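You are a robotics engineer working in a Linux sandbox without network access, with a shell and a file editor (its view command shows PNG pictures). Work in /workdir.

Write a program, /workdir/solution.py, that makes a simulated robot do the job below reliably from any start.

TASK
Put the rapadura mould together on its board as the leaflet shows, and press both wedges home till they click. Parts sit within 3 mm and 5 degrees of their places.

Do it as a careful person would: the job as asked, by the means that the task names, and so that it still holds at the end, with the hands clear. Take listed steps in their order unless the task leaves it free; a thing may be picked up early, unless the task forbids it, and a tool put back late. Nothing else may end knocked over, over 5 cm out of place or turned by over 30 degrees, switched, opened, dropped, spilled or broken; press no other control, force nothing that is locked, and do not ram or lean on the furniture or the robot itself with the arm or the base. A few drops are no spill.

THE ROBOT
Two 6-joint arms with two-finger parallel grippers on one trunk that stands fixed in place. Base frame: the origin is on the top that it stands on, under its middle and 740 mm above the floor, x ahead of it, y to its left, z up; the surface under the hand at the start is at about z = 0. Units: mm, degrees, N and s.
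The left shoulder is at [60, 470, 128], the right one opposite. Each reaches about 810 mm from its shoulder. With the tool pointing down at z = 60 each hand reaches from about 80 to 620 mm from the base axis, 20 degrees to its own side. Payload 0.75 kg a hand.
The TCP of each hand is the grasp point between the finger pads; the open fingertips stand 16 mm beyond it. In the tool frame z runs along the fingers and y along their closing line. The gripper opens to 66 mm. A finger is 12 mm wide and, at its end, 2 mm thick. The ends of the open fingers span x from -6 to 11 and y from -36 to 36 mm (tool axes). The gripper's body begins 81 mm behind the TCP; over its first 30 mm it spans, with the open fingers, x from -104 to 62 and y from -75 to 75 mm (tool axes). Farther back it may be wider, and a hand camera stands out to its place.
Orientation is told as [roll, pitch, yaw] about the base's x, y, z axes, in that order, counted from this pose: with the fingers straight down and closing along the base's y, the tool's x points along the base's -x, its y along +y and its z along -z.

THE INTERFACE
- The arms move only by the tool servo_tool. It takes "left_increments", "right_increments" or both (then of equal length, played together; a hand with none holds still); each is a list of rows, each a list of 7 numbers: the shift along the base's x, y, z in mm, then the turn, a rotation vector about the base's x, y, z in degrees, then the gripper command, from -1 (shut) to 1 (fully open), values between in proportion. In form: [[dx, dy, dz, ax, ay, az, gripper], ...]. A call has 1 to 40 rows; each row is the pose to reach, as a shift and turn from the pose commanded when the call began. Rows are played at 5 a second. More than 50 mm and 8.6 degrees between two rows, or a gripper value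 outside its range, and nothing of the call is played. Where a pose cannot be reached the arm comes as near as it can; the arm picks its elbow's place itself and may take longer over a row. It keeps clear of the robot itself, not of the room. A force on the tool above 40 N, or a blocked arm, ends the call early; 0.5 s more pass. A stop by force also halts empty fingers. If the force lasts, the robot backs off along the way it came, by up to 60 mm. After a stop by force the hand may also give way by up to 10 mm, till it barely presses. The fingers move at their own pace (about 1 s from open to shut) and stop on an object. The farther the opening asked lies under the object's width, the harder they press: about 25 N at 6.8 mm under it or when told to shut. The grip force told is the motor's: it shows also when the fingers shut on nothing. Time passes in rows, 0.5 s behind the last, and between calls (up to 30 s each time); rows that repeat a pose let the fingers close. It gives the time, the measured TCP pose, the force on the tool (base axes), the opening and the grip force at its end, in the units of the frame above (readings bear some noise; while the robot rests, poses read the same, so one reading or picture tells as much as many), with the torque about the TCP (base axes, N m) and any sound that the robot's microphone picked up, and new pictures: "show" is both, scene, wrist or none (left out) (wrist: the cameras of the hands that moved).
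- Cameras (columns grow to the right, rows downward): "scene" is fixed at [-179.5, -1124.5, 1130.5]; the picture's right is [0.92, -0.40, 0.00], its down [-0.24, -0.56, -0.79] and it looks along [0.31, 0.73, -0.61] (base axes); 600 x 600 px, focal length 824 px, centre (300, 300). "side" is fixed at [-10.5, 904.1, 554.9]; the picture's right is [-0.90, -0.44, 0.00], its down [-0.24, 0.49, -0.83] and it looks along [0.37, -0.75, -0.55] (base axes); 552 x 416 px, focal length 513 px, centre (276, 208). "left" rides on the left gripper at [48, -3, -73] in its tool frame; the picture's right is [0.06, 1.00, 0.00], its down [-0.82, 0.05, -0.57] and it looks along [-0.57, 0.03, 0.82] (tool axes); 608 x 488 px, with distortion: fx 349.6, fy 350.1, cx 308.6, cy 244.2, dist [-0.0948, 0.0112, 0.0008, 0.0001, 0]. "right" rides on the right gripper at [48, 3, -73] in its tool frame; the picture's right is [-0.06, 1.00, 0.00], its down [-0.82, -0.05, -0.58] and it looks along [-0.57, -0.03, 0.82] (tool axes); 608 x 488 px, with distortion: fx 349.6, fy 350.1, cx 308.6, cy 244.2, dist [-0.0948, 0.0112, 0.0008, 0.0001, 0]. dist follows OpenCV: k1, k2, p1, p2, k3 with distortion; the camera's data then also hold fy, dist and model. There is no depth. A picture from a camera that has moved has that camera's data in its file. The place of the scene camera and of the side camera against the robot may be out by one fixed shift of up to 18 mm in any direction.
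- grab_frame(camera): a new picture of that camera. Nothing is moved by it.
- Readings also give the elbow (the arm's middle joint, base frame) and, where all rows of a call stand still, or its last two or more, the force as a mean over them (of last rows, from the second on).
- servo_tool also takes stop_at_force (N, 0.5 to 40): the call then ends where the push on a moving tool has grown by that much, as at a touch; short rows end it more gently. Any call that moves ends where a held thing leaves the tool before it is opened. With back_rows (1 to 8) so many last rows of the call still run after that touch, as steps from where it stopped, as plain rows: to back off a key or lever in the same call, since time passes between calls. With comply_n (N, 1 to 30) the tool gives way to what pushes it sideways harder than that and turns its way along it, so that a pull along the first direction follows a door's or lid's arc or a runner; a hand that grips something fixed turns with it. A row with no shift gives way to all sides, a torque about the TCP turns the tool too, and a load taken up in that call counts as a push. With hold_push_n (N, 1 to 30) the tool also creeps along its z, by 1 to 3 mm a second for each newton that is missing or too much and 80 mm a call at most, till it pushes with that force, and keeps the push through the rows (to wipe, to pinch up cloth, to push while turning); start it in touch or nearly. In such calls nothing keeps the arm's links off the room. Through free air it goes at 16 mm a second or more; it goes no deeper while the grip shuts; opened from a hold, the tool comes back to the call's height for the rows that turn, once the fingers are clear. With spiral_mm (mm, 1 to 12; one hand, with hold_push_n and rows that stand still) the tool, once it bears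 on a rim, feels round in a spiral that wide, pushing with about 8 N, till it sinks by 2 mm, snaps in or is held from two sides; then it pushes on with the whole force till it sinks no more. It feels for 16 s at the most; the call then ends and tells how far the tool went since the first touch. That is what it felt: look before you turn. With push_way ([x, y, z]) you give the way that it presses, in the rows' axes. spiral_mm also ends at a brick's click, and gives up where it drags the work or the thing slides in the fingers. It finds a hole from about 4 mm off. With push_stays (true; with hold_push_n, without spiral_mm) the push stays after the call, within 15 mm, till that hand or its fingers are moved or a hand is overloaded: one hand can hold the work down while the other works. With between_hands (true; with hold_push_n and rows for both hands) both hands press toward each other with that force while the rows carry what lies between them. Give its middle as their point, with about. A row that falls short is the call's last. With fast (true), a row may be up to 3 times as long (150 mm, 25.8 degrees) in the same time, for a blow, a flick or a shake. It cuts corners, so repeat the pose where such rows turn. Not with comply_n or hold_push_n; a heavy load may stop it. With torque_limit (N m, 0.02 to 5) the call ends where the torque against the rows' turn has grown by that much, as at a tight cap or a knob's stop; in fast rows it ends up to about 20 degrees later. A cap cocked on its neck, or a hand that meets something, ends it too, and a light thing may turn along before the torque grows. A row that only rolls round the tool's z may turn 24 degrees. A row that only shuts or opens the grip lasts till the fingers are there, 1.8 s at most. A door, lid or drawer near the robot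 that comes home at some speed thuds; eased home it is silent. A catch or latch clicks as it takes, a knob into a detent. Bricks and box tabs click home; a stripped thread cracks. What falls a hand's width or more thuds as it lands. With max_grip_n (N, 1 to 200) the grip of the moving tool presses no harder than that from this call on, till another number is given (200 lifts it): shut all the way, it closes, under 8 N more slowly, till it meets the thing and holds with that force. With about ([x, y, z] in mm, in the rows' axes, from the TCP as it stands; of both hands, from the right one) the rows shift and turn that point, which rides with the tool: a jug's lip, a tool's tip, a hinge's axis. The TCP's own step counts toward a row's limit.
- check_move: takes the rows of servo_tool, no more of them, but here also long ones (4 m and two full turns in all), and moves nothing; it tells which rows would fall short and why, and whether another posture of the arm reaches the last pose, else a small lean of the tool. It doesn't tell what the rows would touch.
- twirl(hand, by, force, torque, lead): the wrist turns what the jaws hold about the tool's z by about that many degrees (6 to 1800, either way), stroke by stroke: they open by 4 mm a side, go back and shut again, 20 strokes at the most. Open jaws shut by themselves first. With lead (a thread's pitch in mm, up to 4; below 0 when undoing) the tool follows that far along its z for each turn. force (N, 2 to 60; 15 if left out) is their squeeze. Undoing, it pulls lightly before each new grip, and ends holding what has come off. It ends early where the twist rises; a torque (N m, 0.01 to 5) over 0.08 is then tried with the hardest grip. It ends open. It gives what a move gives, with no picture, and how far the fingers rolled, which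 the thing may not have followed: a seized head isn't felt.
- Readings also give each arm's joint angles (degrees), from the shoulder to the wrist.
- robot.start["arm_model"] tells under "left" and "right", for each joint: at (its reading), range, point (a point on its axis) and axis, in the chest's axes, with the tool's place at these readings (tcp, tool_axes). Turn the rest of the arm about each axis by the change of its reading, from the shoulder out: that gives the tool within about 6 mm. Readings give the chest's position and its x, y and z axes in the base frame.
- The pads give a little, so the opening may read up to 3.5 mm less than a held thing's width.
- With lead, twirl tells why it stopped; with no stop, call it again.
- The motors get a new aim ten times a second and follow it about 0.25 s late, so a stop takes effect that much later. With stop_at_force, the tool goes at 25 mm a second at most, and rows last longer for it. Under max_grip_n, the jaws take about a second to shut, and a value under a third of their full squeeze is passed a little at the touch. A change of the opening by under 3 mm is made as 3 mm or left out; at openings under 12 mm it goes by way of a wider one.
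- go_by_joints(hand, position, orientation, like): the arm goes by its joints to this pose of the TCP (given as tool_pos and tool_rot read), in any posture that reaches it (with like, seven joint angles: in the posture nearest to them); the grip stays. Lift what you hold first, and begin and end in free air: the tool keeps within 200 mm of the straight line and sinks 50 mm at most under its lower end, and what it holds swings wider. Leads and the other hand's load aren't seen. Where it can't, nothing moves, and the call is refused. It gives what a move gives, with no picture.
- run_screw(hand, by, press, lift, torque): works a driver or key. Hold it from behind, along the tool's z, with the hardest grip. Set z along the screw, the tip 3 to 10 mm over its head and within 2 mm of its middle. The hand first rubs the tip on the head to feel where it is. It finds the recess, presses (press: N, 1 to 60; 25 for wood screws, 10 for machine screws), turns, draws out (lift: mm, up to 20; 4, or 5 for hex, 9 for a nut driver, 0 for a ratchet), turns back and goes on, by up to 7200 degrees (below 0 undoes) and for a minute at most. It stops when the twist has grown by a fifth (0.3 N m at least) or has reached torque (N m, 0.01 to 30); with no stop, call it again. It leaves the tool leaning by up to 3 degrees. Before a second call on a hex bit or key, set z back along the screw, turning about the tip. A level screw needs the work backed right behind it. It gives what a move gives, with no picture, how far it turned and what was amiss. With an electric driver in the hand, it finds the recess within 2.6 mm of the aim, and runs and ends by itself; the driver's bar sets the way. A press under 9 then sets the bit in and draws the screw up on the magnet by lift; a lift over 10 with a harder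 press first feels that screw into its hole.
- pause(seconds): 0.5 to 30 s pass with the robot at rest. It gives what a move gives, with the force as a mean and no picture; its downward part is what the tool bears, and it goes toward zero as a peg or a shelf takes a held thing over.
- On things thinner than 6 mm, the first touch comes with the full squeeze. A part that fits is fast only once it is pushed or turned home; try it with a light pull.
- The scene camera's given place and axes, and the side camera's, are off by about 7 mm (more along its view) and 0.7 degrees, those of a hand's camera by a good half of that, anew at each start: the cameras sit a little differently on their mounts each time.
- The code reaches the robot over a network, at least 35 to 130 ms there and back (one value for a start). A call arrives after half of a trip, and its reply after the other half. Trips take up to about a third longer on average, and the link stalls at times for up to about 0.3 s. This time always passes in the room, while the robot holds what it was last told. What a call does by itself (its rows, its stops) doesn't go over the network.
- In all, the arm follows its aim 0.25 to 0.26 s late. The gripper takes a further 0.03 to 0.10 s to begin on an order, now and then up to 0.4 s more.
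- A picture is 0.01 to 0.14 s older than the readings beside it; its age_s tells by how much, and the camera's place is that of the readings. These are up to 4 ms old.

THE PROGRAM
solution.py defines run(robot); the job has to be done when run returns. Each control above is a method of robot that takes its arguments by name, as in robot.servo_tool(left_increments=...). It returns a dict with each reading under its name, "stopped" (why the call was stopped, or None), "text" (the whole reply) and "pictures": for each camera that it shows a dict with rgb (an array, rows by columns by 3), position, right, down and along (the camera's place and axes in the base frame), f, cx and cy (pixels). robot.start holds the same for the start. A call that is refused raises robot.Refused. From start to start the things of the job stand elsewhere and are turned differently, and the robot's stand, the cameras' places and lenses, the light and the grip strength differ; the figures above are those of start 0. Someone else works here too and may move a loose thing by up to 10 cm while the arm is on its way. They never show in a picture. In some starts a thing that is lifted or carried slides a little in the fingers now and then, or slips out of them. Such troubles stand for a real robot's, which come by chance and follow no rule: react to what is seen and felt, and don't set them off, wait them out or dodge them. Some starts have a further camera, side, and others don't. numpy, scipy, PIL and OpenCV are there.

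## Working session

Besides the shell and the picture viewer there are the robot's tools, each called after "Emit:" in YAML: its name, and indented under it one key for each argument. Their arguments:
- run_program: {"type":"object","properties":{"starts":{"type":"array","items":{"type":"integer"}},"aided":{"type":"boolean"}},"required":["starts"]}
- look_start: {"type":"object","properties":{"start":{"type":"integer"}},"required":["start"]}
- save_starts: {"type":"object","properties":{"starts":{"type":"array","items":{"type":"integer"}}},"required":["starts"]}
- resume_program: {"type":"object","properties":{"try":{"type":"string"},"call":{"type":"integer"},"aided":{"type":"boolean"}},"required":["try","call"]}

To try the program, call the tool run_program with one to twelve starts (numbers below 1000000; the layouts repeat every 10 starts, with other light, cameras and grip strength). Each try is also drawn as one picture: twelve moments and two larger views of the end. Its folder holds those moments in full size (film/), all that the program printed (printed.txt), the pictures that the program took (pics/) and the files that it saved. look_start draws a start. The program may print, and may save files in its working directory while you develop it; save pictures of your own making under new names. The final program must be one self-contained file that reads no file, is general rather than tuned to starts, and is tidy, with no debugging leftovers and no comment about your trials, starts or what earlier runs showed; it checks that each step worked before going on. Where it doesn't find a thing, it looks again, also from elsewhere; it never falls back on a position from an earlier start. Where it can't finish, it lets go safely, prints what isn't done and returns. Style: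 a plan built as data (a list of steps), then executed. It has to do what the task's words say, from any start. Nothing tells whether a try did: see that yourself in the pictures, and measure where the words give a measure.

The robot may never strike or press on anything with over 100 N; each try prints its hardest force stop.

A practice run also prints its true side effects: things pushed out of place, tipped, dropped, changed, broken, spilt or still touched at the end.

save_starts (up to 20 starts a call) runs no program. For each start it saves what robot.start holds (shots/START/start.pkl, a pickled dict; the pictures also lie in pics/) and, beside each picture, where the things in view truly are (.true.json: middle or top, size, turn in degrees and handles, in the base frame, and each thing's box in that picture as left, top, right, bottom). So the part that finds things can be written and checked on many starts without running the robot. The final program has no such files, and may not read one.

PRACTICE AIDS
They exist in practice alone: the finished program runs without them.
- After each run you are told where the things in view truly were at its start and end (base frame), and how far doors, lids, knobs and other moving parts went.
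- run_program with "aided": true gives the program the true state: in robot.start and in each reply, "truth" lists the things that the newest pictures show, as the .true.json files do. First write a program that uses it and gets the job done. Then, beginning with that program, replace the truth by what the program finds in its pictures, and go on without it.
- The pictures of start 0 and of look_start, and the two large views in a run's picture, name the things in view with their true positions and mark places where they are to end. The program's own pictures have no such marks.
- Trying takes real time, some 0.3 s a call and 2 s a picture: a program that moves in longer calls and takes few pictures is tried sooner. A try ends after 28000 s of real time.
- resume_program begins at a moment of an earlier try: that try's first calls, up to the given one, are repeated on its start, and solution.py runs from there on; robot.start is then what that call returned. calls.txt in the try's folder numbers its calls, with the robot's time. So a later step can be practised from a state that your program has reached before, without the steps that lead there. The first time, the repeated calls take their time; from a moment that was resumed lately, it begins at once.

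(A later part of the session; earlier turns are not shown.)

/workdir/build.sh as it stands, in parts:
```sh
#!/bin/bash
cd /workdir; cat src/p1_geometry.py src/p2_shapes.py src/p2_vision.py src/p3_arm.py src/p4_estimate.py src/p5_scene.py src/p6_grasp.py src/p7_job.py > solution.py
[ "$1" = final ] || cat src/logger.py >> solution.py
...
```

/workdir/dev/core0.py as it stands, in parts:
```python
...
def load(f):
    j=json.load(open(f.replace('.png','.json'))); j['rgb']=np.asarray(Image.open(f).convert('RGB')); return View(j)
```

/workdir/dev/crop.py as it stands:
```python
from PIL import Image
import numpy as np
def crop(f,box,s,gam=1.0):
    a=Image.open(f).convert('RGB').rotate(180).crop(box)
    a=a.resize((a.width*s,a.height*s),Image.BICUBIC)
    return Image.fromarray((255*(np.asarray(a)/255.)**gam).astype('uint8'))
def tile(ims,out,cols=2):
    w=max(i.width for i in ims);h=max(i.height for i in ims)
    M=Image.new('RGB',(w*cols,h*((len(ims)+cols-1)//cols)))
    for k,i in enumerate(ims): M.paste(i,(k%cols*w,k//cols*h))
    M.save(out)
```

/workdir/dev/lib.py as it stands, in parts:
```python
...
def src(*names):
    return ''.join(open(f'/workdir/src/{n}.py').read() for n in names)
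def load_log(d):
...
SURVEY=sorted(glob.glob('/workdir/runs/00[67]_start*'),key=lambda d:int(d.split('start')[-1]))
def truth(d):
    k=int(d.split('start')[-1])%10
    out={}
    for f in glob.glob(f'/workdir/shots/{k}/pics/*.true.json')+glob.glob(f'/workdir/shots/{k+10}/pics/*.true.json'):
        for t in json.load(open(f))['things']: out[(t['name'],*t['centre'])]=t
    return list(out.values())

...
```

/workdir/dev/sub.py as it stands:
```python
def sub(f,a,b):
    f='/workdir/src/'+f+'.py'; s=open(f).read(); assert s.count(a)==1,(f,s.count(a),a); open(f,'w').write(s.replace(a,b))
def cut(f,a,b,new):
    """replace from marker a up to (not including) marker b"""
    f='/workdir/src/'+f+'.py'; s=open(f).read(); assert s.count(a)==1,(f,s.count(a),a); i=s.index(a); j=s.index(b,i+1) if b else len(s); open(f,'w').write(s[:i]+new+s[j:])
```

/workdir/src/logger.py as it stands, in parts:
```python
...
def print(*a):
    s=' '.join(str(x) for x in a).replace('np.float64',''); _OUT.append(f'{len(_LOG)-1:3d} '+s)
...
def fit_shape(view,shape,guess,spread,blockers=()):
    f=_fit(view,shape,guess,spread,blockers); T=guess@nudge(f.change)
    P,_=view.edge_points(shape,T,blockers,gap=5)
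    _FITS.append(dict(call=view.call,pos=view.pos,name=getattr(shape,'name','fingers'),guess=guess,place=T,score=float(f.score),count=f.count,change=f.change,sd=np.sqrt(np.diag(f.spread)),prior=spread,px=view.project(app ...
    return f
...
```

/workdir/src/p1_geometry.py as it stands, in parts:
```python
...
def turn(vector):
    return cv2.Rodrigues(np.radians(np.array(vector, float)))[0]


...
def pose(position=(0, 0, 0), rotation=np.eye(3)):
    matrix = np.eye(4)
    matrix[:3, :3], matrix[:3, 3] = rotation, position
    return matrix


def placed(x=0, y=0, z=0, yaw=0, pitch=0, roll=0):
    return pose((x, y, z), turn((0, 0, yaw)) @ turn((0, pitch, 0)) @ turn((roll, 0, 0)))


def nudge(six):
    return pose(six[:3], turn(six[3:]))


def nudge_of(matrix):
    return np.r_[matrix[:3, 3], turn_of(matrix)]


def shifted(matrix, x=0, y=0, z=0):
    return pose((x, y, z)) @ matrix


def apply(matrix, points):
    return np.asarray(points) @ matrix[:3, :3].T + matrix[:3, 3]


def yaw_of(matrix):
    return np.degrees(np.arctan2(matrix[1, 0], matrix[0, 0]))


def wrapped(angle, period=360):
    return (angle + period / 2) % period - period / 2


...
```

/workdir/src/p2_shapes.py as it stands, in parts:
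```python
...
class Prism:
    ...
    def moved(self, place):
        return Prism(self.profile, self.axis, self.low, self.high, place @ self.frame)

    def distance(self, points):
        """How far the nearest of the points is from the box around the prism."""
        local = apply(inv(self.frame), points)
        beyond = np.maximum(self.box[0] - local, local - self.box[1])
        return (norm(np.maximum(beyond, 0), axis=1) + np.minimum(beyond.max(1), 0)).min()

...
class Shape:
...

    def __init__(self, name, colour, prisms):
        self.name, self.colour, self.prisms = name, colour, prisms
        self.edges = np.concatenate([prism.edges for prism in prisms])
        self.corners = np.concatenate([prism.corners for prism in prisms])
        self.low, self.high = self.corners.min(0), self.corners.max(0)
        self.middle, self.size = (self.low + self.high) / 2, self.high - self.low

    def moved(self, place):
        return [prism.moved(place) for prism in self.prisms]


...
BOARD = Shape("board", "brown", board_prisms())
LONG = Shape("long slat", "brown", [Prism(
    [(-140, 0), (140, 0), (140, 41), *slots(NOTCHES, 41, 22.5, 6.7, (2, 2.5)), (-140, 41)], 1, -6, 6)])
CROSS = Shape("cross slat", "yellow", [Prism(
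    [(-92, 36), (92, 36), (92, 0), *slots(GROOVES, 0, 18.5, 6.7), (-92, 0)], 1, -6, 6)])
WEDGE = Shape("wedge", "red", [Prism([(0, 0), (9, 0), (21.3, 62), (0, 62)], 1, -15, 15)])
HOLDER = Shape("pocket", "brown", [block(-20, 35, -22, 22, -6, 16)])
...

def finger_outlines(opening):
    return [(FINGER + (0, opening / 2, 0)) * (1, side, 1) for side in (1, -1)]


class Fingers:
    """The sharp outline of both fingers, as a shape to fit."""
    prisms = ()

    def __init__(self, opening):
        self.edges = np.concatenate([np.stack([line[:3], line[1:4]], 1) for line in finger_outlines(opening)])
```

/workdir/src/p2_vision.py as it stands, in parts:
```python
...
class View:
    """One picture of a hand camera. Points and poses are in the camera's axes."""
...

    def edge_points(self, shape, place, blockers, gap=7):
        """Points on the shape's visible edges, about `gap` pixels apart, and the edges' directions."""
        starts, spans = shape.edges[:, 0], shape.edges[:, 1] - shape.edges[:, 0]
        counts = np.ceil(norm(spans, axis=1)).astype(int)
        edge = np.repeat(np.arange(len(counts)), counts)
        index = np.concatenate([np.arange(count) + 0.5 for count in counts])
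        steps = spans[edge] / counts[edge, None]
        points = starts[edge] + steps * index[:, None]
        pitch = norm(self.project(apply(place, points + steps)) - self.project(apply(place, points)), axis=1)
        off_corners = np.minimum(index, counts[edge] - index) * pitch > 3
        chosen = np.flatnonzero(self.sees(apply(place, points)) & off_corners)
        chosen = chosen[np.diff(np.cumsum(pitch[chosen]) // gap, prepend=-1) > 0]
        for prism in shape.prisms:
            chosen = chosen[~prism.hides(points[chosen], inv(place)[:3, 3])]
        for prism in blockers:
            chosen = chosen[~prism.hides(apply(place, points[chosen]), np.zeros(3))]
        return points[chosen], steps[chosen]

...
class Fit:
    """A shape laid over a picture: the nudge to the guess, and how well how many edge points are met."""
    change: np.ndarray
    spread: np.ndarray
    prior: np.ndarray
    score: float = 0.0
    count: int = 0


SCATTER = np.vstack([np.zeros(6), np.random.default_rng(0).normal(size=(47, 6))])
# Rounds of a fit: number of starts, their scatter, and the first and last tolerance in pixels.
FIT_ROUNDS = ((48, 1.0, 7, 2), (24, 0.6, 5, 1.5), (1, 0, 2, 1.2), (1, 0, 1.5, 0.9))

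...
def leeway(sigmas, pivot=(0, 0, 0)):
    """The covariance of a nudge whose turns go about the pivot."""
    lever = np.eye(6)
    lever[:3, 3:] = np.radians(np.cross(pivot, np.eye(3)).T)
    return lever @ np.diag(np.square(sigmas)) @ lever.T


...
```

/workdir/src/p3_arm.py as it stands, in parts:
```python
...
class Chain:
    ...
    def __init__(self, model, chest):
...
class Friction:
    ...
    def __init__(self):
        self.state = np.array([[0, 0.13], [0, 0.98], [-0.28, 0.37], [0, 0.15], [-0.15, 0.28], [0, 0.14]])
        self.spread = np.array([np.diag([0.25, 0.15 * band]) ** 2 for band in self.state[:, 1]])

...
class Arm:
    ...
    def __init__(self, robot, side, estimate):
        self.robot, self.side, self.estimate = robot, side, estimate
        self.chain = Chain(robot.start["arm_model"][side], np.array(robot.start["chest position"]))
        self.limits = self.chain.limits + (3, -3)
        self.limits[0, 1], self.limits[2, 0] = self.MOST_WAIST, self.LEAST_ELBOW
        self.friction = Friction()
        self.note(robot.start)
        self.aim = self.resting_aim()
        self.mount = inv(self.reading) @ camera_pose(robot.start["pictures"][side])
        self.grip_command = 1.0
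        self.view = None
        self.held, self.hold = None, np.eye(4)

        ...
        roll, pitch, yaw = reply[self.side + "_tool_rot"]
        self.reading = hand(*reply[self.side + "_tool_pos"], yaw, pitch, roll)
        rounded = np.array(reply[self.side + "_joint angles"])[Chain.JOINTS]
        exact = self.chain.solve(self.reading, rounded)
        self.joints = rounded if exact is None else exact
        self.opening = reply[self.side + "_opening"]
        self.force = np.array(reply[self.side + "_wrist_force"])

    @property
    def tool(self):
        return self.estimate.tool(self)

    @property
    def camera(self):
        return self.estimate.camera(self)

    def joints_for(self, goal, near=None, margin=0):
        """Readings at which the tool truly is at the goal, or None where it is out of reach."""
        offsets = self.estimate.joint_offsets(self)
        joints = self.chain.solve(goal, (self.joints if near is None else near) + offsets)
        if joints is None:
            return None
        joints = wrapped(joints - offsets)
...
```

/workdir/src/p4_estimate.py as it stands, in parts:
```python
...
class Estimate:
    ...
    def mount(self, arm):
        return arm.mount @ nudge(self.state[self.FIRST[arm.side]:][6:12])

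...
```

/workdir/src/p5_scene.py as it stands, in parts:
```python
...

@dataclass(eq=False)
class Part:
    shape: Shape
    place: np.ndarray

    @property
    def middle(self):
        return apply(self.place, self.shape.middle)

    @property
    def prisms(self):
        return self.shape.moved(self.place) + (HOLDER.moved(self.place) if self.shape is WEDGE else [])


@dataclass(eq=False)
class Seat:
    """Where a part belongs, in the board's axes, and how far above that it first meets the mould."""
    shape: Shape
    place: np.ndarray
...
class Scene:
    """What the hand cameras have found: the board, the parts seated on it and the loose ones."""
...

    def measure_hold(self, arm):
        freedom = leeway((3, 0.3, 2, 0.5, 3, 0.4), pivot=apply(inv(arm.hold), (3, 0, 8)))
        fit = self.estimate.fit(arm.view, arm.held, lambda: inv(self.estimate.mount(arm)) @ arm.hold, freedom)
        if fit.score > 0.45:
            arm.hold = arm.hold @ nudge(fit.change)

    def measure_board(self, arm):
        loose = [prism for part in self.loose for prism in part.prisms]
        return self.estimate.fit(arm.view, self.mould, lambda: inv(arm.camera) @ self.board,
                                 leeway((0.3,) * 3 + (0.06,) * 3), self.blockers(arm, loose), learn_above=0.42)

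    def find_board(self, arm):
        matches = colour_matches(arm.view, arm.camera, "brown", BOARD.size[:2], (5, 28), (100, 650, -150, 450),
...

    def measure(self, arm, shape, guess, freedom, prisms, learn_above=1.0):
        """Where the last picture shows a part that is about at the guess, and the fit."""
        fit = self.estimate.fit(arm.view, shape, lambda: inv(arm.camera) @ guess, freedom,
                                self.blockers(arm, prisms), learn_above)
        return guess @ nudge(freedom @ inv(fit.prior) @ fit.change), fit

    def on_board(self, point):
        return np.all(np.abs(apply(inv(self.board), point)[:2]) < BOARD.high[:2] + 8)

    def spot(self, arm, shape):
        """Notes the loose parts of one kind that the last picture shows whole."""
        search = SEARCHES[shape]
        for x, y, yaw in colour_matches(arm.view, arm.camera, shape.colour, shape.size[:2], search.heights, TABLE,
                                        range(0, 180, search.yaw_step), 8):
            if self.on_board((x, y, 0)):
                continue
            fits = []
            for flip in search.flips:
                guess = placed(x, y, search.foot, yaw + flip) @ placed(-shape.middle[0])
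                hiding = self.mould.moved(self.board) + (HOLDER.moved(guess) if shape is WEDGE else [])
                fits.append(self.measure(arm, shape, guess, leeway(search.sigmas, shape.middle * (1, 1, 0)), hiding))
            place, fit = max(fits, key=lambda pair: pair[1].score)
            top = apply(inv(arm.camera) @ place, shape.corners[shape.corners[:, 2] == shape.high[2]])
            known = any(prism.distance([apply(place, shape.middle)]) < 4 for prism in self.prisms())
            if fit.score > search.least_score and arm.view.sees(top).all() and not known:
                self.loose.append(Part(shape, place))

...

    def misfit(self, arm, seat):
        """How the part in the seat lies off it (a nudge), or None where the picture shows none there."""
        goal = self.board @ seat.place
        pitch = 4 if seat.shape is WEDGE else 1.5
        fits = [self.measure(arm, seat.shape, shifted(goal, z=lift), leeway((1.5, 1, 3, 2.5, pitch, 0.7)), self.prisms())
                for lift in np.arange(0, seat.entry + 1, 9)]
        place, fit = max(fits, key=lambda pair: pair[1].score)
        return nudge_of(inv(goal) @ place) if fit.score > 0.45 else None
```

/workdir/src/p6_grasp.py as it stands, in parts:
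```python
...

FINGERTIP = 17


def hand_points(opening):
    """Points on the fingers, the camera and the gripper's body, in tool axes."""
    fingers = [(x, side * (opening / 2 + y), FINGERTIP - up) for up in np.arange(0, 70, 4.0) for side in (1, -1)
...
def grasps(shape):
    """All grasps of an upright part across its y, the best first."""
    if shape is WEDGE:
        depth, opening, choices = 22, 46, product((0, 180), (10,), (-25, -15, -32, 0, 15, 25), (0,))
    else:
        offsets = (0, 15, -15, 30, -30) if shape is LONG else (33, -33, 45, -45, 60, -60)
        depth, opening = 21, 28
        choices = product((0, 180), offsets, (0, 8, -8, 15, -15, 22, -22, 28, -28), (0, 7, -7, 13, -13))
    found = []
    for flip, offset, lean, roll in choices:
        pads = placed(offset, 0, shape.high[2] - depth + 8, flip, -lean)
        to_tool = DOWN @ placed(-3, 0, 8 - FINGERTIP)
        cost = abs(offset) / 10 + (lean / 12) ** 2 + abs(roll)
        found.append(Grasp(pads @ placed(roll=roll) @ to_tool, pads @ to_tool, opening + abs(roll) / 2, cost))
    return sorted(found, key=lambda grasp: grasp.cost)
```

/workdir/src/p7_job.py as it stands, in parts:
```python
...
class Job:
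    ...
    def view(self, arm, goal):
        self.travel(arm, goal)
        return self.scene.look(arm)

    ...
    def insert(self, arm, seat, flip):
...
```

```bash
cd /workdir; python3 - <<'E'
import sys; sys.path.insert(0,'dev')
from sub import *
f='p2_vision'
sub(f,'''    def edge_points(self, shape, place, blockers, gap=7):
        """Points on the shape's visible edges, about `gap` pixels apart, and the edges' directions."""''','''    def edge_points(self, shape, place, blockers):
        """Points on the shape's visible edges, closer together on short ones, and the edges' directions."""''')
sub(f,'''        chosen = chosen[np.diff(np.cumsum(pitch[chosen]) // gap, prepend=-1) > 0]
''','''        gap = np.clip(counts[edge] * pitch / 10, shape.finest_gap, 7)
        chosen = chosen[np.diff(np.floor(np.cumsum((pitch / gap)[chosen])), prepend=-1) > 0]
''')
sub(f,'''    count: int = 0
''','''    count: int = 0

    @property
    def support(self):
        return self.count * (self.score - 0.4)
''')
f='p2_shapes'
sub(f,'''    def __init__(self, name, colour, prisms):
        self.name, self.colour, self.prisms = name, colour, prisms
''','''    def __init__(self, name, colour, prisms):
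        self.name, self.colour, self.prisms = name, colour, prisms
        self.finest_gap = 3 if len(prisms) == 1 else 7
''')
sub(f,"    prisms = ()\n","    prisms, finest_gap = (), 7\n")
sub('logger',"P,_=view.edge_points(shape,T,blockers,gap=5)","P,_=view.edge_points(shape,T,blockers)")
f='p5_scene'
cut(f,"@dataclass\nclass Search:","TABLE = ",'''@dataclass
class Search:
    """How one kind of loose part is looked for."""
    heights: tuple
    foot: float
    sigmas: tuple
    yaw_step: int
    mistakes: list
    least_score: float


SEARCHES = {
    LONG: Search((4, 20, 40), 0, (8, 3, 0.3, 0.5, 0.1, 2), 3, [placed(x) for x in range(-70, 71, 23)], 0.55),
    CROSS: Search((36,), 0, (6, 3, 0.3, 0.5, 0.1, 2), 3, [placed(x) for x in range(-45, 46, 15)], 0.6),
    WEDGE: Search((42, 66), 6, (3, 3, 0.5, 1, 1.5, 12), 15,
                  [placed(10, yaw=yaw) @ placed(-10) for yaw in range(0, 360, 45)], 0.55),
}
''')
cut(f,"    def measure(self, arm, shape, guess","    def on_board",'''    def measure(self, arm, shape, guesses, freedom, prisms, learn_above=1.0):
        """Where the last picture shows a part that is about at one of the guesses, and the fit."""
        blockers = self.blockers(arm, prisms)

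        def fit_at(guess, learn_above=1.0):
            holder = self.blockers(arm, HOLDER.moved(guess)) if shape is WEDGE and guess[2, 3] < 10 else []
            return self.estimate.fit(arm.view, shape, lambda: inv(arm.camera) @ guess, freedom,
                                     blockers + holder, learn_above)

        best = max(guesses, key=lambda guess: fit_at(guess).support) if len(guesses) > 1 else guesses[0]
        fit = fit_at(best, learn_above)
        return best @ nudge(freedom @ inv(fit.prior) @ fit.change), fit

''')
cut(f,"            fits = []\n","    def misfit",'''            guess = placed(x, y, search.foot, yaw) @ placed(-shape.middle[0])
            place, fit = self.measure(arm, shape, [guess @ mistake for mistake in search.mistakes],
                                      leeway(search.sigmas, shape.middle * (1, 1, 0)), self.mould.moved(self.board))
            part = Part(shape, place)
            known = any(prism.distance(part.spine) < 2 for prism in self.prisms())
            if fit.score > search.least_score and fit.count > 25 and not known:
                self.loose.append(part)

    def confirm(self, arm, part):
        """Measures a loose part again, from near. False where it is not there any more."""
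        search = SEARCHES[part.shape]
        freedom = leeway(np.minimum(search.sigmas, 5), part.shape.middle * (1, 1, 0))
        place, fit = self.measure(arm, part.shape, [part.place @ mistake for mistake in [np.eye(4), *search.mistakes]],
                                  freedom, self.prisms(without=part), learn_above=0.6)
        if fit.score > search.least_score:
            part.place = place
        return fit.score > search.least_score

''')
sub(f,'''    @property
    def prisms(self):''','''    @property
    def spine(self):
        """Points along the middle of the part."""
        return apply(self.place, self.shape.middle + np.outer(np.linspace(-0.4, 0.4, 15), (self.shape.size[0], 0, 0)))

    @property
    def prisms(self):''')
cut(f,"        fits = [self.measure(arm, seat.shape, shifted","        return nudge_of(inv(goal)",'''        guesses = [shifted(goal, z=lift) for lift in np.arange(0, seat.entry + 1, 9)]
        place, fit = self.measure(arm, seat.shape, guesses, leeway((1.5, 1, 3, 2.5, pitch, 0.7)), self.prisms())
''')
cut(f,"    def measure_hold","    def measure_board",'''    def measure_hold(self, arm):
        """Refines how the part sits in the fingers, and follows it where it has slid."""
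        guess, pads = inv(self.estimate.mount(arm)) @ arm.last_seating, apply(inv(arm.last_seating), PADS)
        still, slid = (fit_shape(arm.view, arm.held, guess, leeway(sigmas, pads))
                       for sigmas in ((0.6, 0.3, 0.6, 0.5, 0.35, 0.4), (1.2, 0.3, 3, 0.5, 3, 0.4)))
        print('      still', round(still.score, 2), still.change, 'slid', round(slid.score, 2), slid.change)
        if slid.score > max(still.score + 0.08, 0.45):
            arm.hold = arm.last_seating = arm.last_seating @ nudge(slid.change)
        elif still.score > 0.45:
            arm.hold = arm.last_seating @ nudge(still.change)

''')
sub('p2_shapes',"\n\ndef finger_outlines","FINGERTIP = 17\nPADS = np.array([3, 0, 9])\n\n\ndef finger_outlines")
f='p6_grasp'
sub(f,"FINGERTIP = 17\n\n\n","")
sub(f,"depth, opening = 21, 28","depth, opening = 22 if shape is LONG else 19, 28")
sub(f,"shape.high[2] - depth + 8, flip","shape.high[2] - depth + FINGERTIP - PADS[2], flip")
sub(f,"DOWN @ placed(-3, 0, 8 - FINGERTIP)","DOWN @ pose(-PADS)")
f='p3_arm'
sub(f,"self.held, self.hold = None, np.eye(4)","self.held = self.hold = self.last_seating = None")
E
cat > /tmp/t_spot.py <<'E'
import sys; sys.path.insert(0,'/workdir/dev')
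from lib import *
exec(src('p1_geometry','p2_shapes','p2_vision','p3_arm','p4_estimate','p5_scene'))
C=pickle.load(open('dev/survey_cams.pkl','rb'))
cases=[]
for d in SURVEY:
    bx=370 if int(d.split('t')[-1])%10 in (0,1,3) else 320
    cases.append((d,[(k,s,cam,clear,placed(bx,150,0,-90)) for k,s,sc,cam,clear in C[d] if k>=6]))
for d in sorted(glob.glob('runs/014*')):
    cases.append((d,[(l['k'],l['side'],l['camera'],np.unpackbits(l['clear']).reshape(488,608),l['board']) for l in pickle.load(open(d+'/looks.pkl','rb')) if l['camera'][2,3]>200 and not l['held'] and l['k']>12]))
class E:
    def fit(s,view,shape,now,freedom,blockers=(),learn_above=1):
        g=now(); L=np.zeros((6,6)); R=g[:3,:3].T
        return fit_shape(view,shape,g,freedom+leeway((1,1,1,.3,.3,.3),inv(g)[:3,3]),blockers)
rows=[]; ims=[]
for d,V in cases[int(sys.argv[1])::2]:
    log=load_log(d); TR=truth(d)
    for k,s,cam,clear,board in V:
        sc=Scene.__new__(Scene); sc.estimate=E(); sc.estimate.board=board; sc.board_found=True; sc.mould=BOARD
        class A: camera=cam; held=None
        A.view=View(log[k][2]['pictures'][s]); A.view.clear=clear.copy(); T=log[k][2].get('truth',TR)
        for sh in ([LONG] if s=='left' else [CROSS,WEDGE]):
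            sc.loose=[]; fits={}
            m=Scene.measure
            def meas(self,*a,**kw):
                p,f=m(self,*a,**kw); fits[id(p)]=(p,f); return p,f
            sc.measure=meas.__get__(sc); sc.spot(A,sh)
            for p,f in fits.values():
                c=apply(p,sh.middle); th=min((t for t in T if t['name']==sh.name),key=lambda t:norm(c-t['centre']),default=dict(yaw=0,centre=(0,0,0)))
                e=turn((0,0,-th['yaw']))@(c-th['centre']); ey=wrapped(yaw_of(p)-th['yaw'],360 if sh is WEDGE else 180)
                rows.append((sh.name,d[-10:],k,f.score,f.count,e,ey,any(q.place is p for q in sc.loose)))
pickle.dump(rows,open(f'/tmp/spot{sys.argv[1]}.pkl','wb'))
E
cat > /tmp/t_spot2.py <<'E'
import sys; sys.path.insert(0,'/workdir/dev')
from lib import *
rows=pickle.load(open('/tmp/spot0.pkl','rb'))+pickle.load(open('/tmp/spot1.pkl','rb')); norm=np.linalg.norm
for n in ('long slat','cross slat','wedge'):
    R=[r for r in rows if r[0]==n]; good=[r for r in R if norm(r[5])<12 and abs(r[6])<10]; bad=[r for r in R if not any(r is g for g in good)]
    print(n,len(good),'accepted',sum(r[7] for r in good),len(bad),'score',np.percentile([r[3] for r in good],[0,5,25,50,90]),'err',np.std([r[5] for r in good],0),np.std([r[6] for r in good]).round(2))
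    for r in bad:
        if r[7]: print('   bad',r[1],r[2],round(r[3],2),r[4],r[5],round(r[6]))
    print('   rejected bad',sorted(round(float(r[3]),2) for r in bad if not r[7])[-12:])
E
time (python3 /tmp/t_spot.py 0 & python3 /tmp/t_spot.py 1; wait); python3 /tmp/t_spot2.py
```

```text
long slat 152 accepted 152 3 score [0.61 0.71 0.76 0.79 0.84] err [4.17 2.94 0.02] 0.5
   bad 014_start2 51 0.8 76 [71.32  2.35 -0.49] 0
   bad 014_start2 87 0.79 77 [69.16  2.15 -0.49] 0
   bad 014_start7 21 0.76 192 [-10.53   6.18  -0.48] 0
   rejected bad []
cross slat 246 accepted 245 6 score [0.34 0.73 0.8  0.84 0.94] err [2.58 1.73 0.01] 0.63
   bad 006_start0 10 0.65 116 [-65.54  -2.06  -0.01] 0
   bad 007_start2 10 0.93 118 [-18.01  -1.39   0.01] 0
   bad 007_start6 10 0.77 89 [-54.96  -1.77  -0.01] 1
   bad 014_start7 162 0.73 91 [40.01 -1.64  0.  ] 0
   bad 007_start7 10 0.95 112 [-20.2   -2.81   0.  ] 0
   bad 07_start17 10 0.94 71 [-19.19  -3.44   0.  ] 0
   rejected bad []
wedge 117 accepted 115 50 score [0.59 0.77 0.81 0.84 0.88] err [2.88 2.83 0.03] 1.05
   bad 014_start7 247 0.58 30 [ -3.16 -12.99   0.  ] -168
   bad 007_start3 9 0.56 29 [ 2.68 -8.79  0.02] -175
   bad 007_start5 12 0.56 41 [  4.23 -26.21   0.  ] 88
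   bad 007_start9 13 0.57 49 [  2.59 -26.58  -0.  ] 91
   rejected bad [0.52, 0.53, 0.53, 0.54, 0.54, 0.55, 0.55, 0.56, 0.76, 0.77, 0.79, 0.8]
real	1m25.953s
user	2m23.669s
sys	0m1.656s
```

```bash
cd /workdir; ls; ls src dev runs; wc -l src/*; cat build.sh; cat src/p1_geometry.py src/p2_shapes.py
```

```text
build.sh
dev
pics
runs
shots
solution.py
src
start0
v
dev:
an1.py
an2.py
an3.py
an4.py
an5.py
an6.py
an7.py
ba.pkl
ba.py
ba2.py
core0.py
crop.py
exp_base.py
explore_base.py
fing.py
fing2.py
fing3.py
kin.py
lib.py
mont.py
replay.py
rough.py
show.py
stiff.py
sub.py
survey_cams.pkl
t_board.py
t_cls.py
t_col.py
t_det.py
t_views.py

runs:
002_start0
003_start0
004_start0
004_start13
005_start0
006_start0
006_start1
007_start16
007_start17
007_start2
007_start3
007_start4
007_start5
007_start6
007_start7
007_start8
007_start9
008_start1
008_start5
008_start7
008_start9
009_start4
010_start4
011_start0
012_start0
013_start0
014_start2
014_start5
014_start7

src:
logger.py
p1_geometry.py
p2_shapes.py
p2_vision.py
p3_arm.py
p4_estimate.py
p5_scene.py
p6_grasp.py
p7_job.py
stub_est.py
x_check.py
x_fric.py
x_survey.py
   34 src/logger.py
   89 src/p1_geometry.py
  114 src/p2_shapes.py
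  181 src/p2_vision.py
  184 src/p3_arm.py
   56 src/p4_estimate.py
  163 src/p5_scene.py
   41 src/p6_grasp.py
  281 src/p7_job.py
    6 src/stub_est.py
   12 src/x_check.py
   11 src/x_fric.py
   18 src/x_survey.py
 1190 total
#!/bin/bash
cd /workdir; cat src/p1_geometry.py src/p2_shapes.py src/p2_vision.py src/p3_arm.py src/p4_estimate.py src/p5_scene.py src/p6_grasp.py src/p7_job.py > solution.py
[ "$1" = final ] || cat src/logger.py >> solution.py
python3 -c "import ast;ast.parse(open('/workdir/solution.py').read())" && python3 -m pyflakes solution.py 2>/dev/null; true
"""Puts the rapadura mould together: long slats, cross slats, then the two wedges.

Everything is found with the hand cameras, by fitting the parts' edges to the
pictures. The same fits keep an estimate of how far each arm truly lies from its
readings. Poses are 4x4 matrices in the base frame; units are mm and degrees.
"""
from dataclasses import dataclass
from functools import cached_property
from itertools import product

import cv2
import numpy as np
from numpy.linalg import inv, norm


class Trouble(Exception):
    """A step did not work."""


# ---------------------------------------------------------------- geometry

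def turn(vector):
    return cv2.Rodrigues(np.radians(np.array(vector, float)))[0]


def turn_of(rotation):
    return np.degrees(cv2.Rodrigues(rotation[:3, :3])[0].ravel())


def squared_up(rotation):
    left, _, right = np.linalg.svd(rotation)
    return left @ right


def pose(position=(0, 0, 0), rotation=np.eye(3)):
    matrix = np.eye(4)
    matrix[:3, :3], matrix[:3, 3] = rotation, position
    return matrix


def placed(x=0, y=0, z=0, yaw=0, pitch=0, roll=0):
    return pose((x, y, z), turn((0, 0, yaw)) @ turn((0, pitch, 0)) @ turn((roll, 0, 0)))


def nudge(six):
    return pose(six[:3], turn(six[3:]))


def nudge_of(matrix):
    return np.r_[matrix[:3, 3], turn_of(matrix)]


def shifted(matrix, x=0, y=0, z=0):
    return pose((x, y, z)) @ matrix


def apply(matrix, points):
    return np.asarray(points) @ matrix[:3, :3].T + matrix[:3, 3]


def yaw_of(matrix):
    return np.degrees(np.arctan2(matrix[1, 0], matrix[0, 0]))


def wrapped(angle, period=360):
    return (angle + period / 2) % period - period / 2


def difference(goal, start):
    """Shift and turn, in base axes, that lead from one pose to another."""
    return np.r_[goal[:3, 3] - start[:3, 3], turn_of(goal[:3, :3] @ start[:3, :3].T)]


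def between(start, goal, shift, angle):
    """Poses along the straight way to the goal, at most `shift` and `angle` apart."""
    way = difference(goal, start)
    count = int(np.ceil(max(norm(way[:3]) / shift, norm(way[3:]) / angle, 1e-6)))
    return [pose(start[:3, 3] + way[:3] * share, turn(way[3:] * share) @ start[:3, :3])
            for share in np.arange(1, count + 1) / count]


DOWN = pose(rotation=np.diag([-1.0, 1.0, -1.0]))


def hand(*place, **named):
    """The pose of a tool that points down, turned as `placed` does."""
    return placed(*place, **named) @ DOWN


# ---------------------------------------------------------------- shapes

class Prism:
    """A polygon drawn out along one axis of its frame."""

    def __init__(self, profile, axis, low, high, frame=np.eye(4)):
        self.profile, self.axis, self.low, self.high = np.array(profile, float), axis, low, high
        self.frame, self.plane = frame, [k for k in range(3) if k != axis]
        ends = np.array([np.insert(self.profile, axis, at, axis=1) for at in (low, high)])
        self.box = ends.min((0, 1)), ends.max((0, 1))
        first, last = apply(frame, ends)
        self.corners = np.concatenate([first, last])
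        self.edges = np.concatenate([np.stack(pair, 1) for pair in (
            (first, last), (first, np.roll(first, 1, 0)), (last, np.roll(last, 1, 0)))])

    def moved(self, place):
        return Prism(self.profile, self.axis, self.low, self.high, place @ self.frame)

    def distance(self, points):
        """How far the nearest of the points is from the box around the prism."""
        local = apply(inv(self.frame), points)
        beyond = np.maximum(self.box[0] - local, local - self.box[1])
        return (norm(np.maximum(beyond, 0), axis=1) + np.minimum(beyond.max(1), 0)).min()

    def hides(self, points, eye):
        """Which of the points lie behind the prism, seen from the eye."""
        def cross(a, b):
            return a[..., 0] * b[..., 1] - a[..., 1] * b[..., 0]

        def nonzero(values):
            return np.where(np.abs(values) < 1e-9, 1e-9, values)

        points, eye = apply(inv(self.frame), points), apply(inv(self.frame), eye)
        rays = eye - points
        ends = (np.array([[self.low], [self.high]]) - points[:, self.axis]) / nonzero(rays[:, self.axis])
        enter = np.maximum(ends.min(0), 0.4 / norm(rays, axis=1))
        leave = np.minimum(ends.max(0), 1)
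        sides = np.roll(self.profile, -1, 0) - self.profile
        to_sides, flat = self.profile - points[:, None, self.plane], rays[:, None, self.plane]
        slant = nonzero(cross(flat, sides))
        depth, share = cross(to_sides, sides) / slant, cross(to_sides, flat) / slant
        hits = (share >= 0) & (share < 1) & (depth > enter[:, None])
        return (leave > enter) & ((hits.sum(1) % 2 == 1) | (hits & (depth < leave[:, None])).any(1))


class Shape:
    """A part. Its origin is on its foot, x runs along it and z points up."""

    def __init__(self, name, colour, prisms):
        self.name, self.colour, self.prisms = name, colour, prisms
        self.finest_gap = 3 if len(prisms) == 1 else 7
        self.edges = np.concatenate([prism.edges for prism in prisms])
        self.corners = np.concatenate([prism.corners for prism in prisms])
        self.low, self.high = self.corners.min(0), self.corners.max(0)
        self.middle, self.size = (self.low + self.high) / 2, self.high - self.low

    def moved(self, place):
        return [prism.moved(place) for prism in self.prisms]


def block(x0, x1, y0, y1, z0, z1):
    return Prism([(x0, z0), (x1, z0), (x1, z1), (x0, z1)], 1, y0, y1)


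def slots(middles, top, floor, half_width, chamfer=(0, 0)):
    """The outline of slots in a level edge, from high x to low x."""
    flank = [(half_width + chamfer[0], top), (half_width, top - chamfer[1]), (half_width, floor)]
    flank = flank if chamfer[0] else flank[1:]
    outline = flank + [(-x, z) for x, z in reversed(flank)]
    return [(middle + x, z) for middle in sorted(middles, reverse=True) for x, z in outline]


GROOVES = (66, 0, -66)
NOTCHES = (-105, -35, 35, 105)
BOARD_TOP, GROOVE_FLOOR, LUG_TOP = 30, 25, 56


def board_prisms():
    grooved = [(-110, 0), (110, 0), (110, BOARD_TOP),
               *slots(GROOVES, BOARD_TOP, GROOVE_FLOOR, 6.55, (1.5, 1.5)), (-110, BOARD_TOP)]
    stop = [(-138, BOARD_TOP), (-112.4, BOARD_TOP), (-112.4, LUG_TOP - 4.7), (-117.1, LUG_TOP), (-138, LUG_TOP)]
    ramp = [(121.8, BOARD_TOP), (150, BOARD_TOP), (150, LUG_TOP), (126.6, LUG_TOP)]
    return [Prism(grooved, 0, -141.1, 141.1),
            block(141.1, 175, -110, 110, 0, BOARD_TOP), block(-175, -141.1, -110, 110, 0, BOARD_TOP),
            Prism(stop, 1, 17, 49), Prism(stop, 1, -49, -17), Prism(ramp, 1, 15, 51), Prism(ramp, 1, -51, -15)]


BOARD = Shape("board", "brown", board_prisms())
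LONG = Shape("long slat", "brown", [Prism(
    [(-140, 0), (140, 0), (140, 41), *slots(NOTCHES, 41, 22.5, 6.7, (2, 2.5)), (-140, 41)], 1, -6, 6)])
CROSS = Shape("cross slat", "yellow", [Prism(
    [(-92, 36), (92, 36), (92, 0), *slots(GROOVES, 0, 18.5, 6.7), (-92, 0)], 1, -6, 6)])
WEDGE = Shape("wedge", "red", [Prism([(0, 0), (9, 0), (21.3, 62), (0, 62)], 1, -15, 15)])
HOLDER = Shape("pocket", "brown", [block(-20, 35, -22, 22, -6, 16)])

# The outline of one shut finger in tool axes, as its camera sees it: far flank, tip, near flank, root.
FINGER = np.array([(-26.8, 6.8, -52), (-2, -0.1, 16.6), (8, 0.35, 17.7), (17.8, 23.6, -33.2),
                   (23.2, 70, -40.5), (-26.8, 70, -62)])
FINGERTIP = 17
PADS = np.array([3, 0, 9])


def finger_outlines(opening):
    return [(FINGER + (0, opening / 2, 0)) * (1, side, 1) for side in (1, -1)]


class Fingers:
    """The sharp outline of both fingers, as a shape to fit."""
    prisms, finest_gap = (), 7

    def __init__(self, opening):
        self.edges = np.concatenate([np.stack([line[:3], line[1:4]], 1) for line in finger_outlines(opening)])
```

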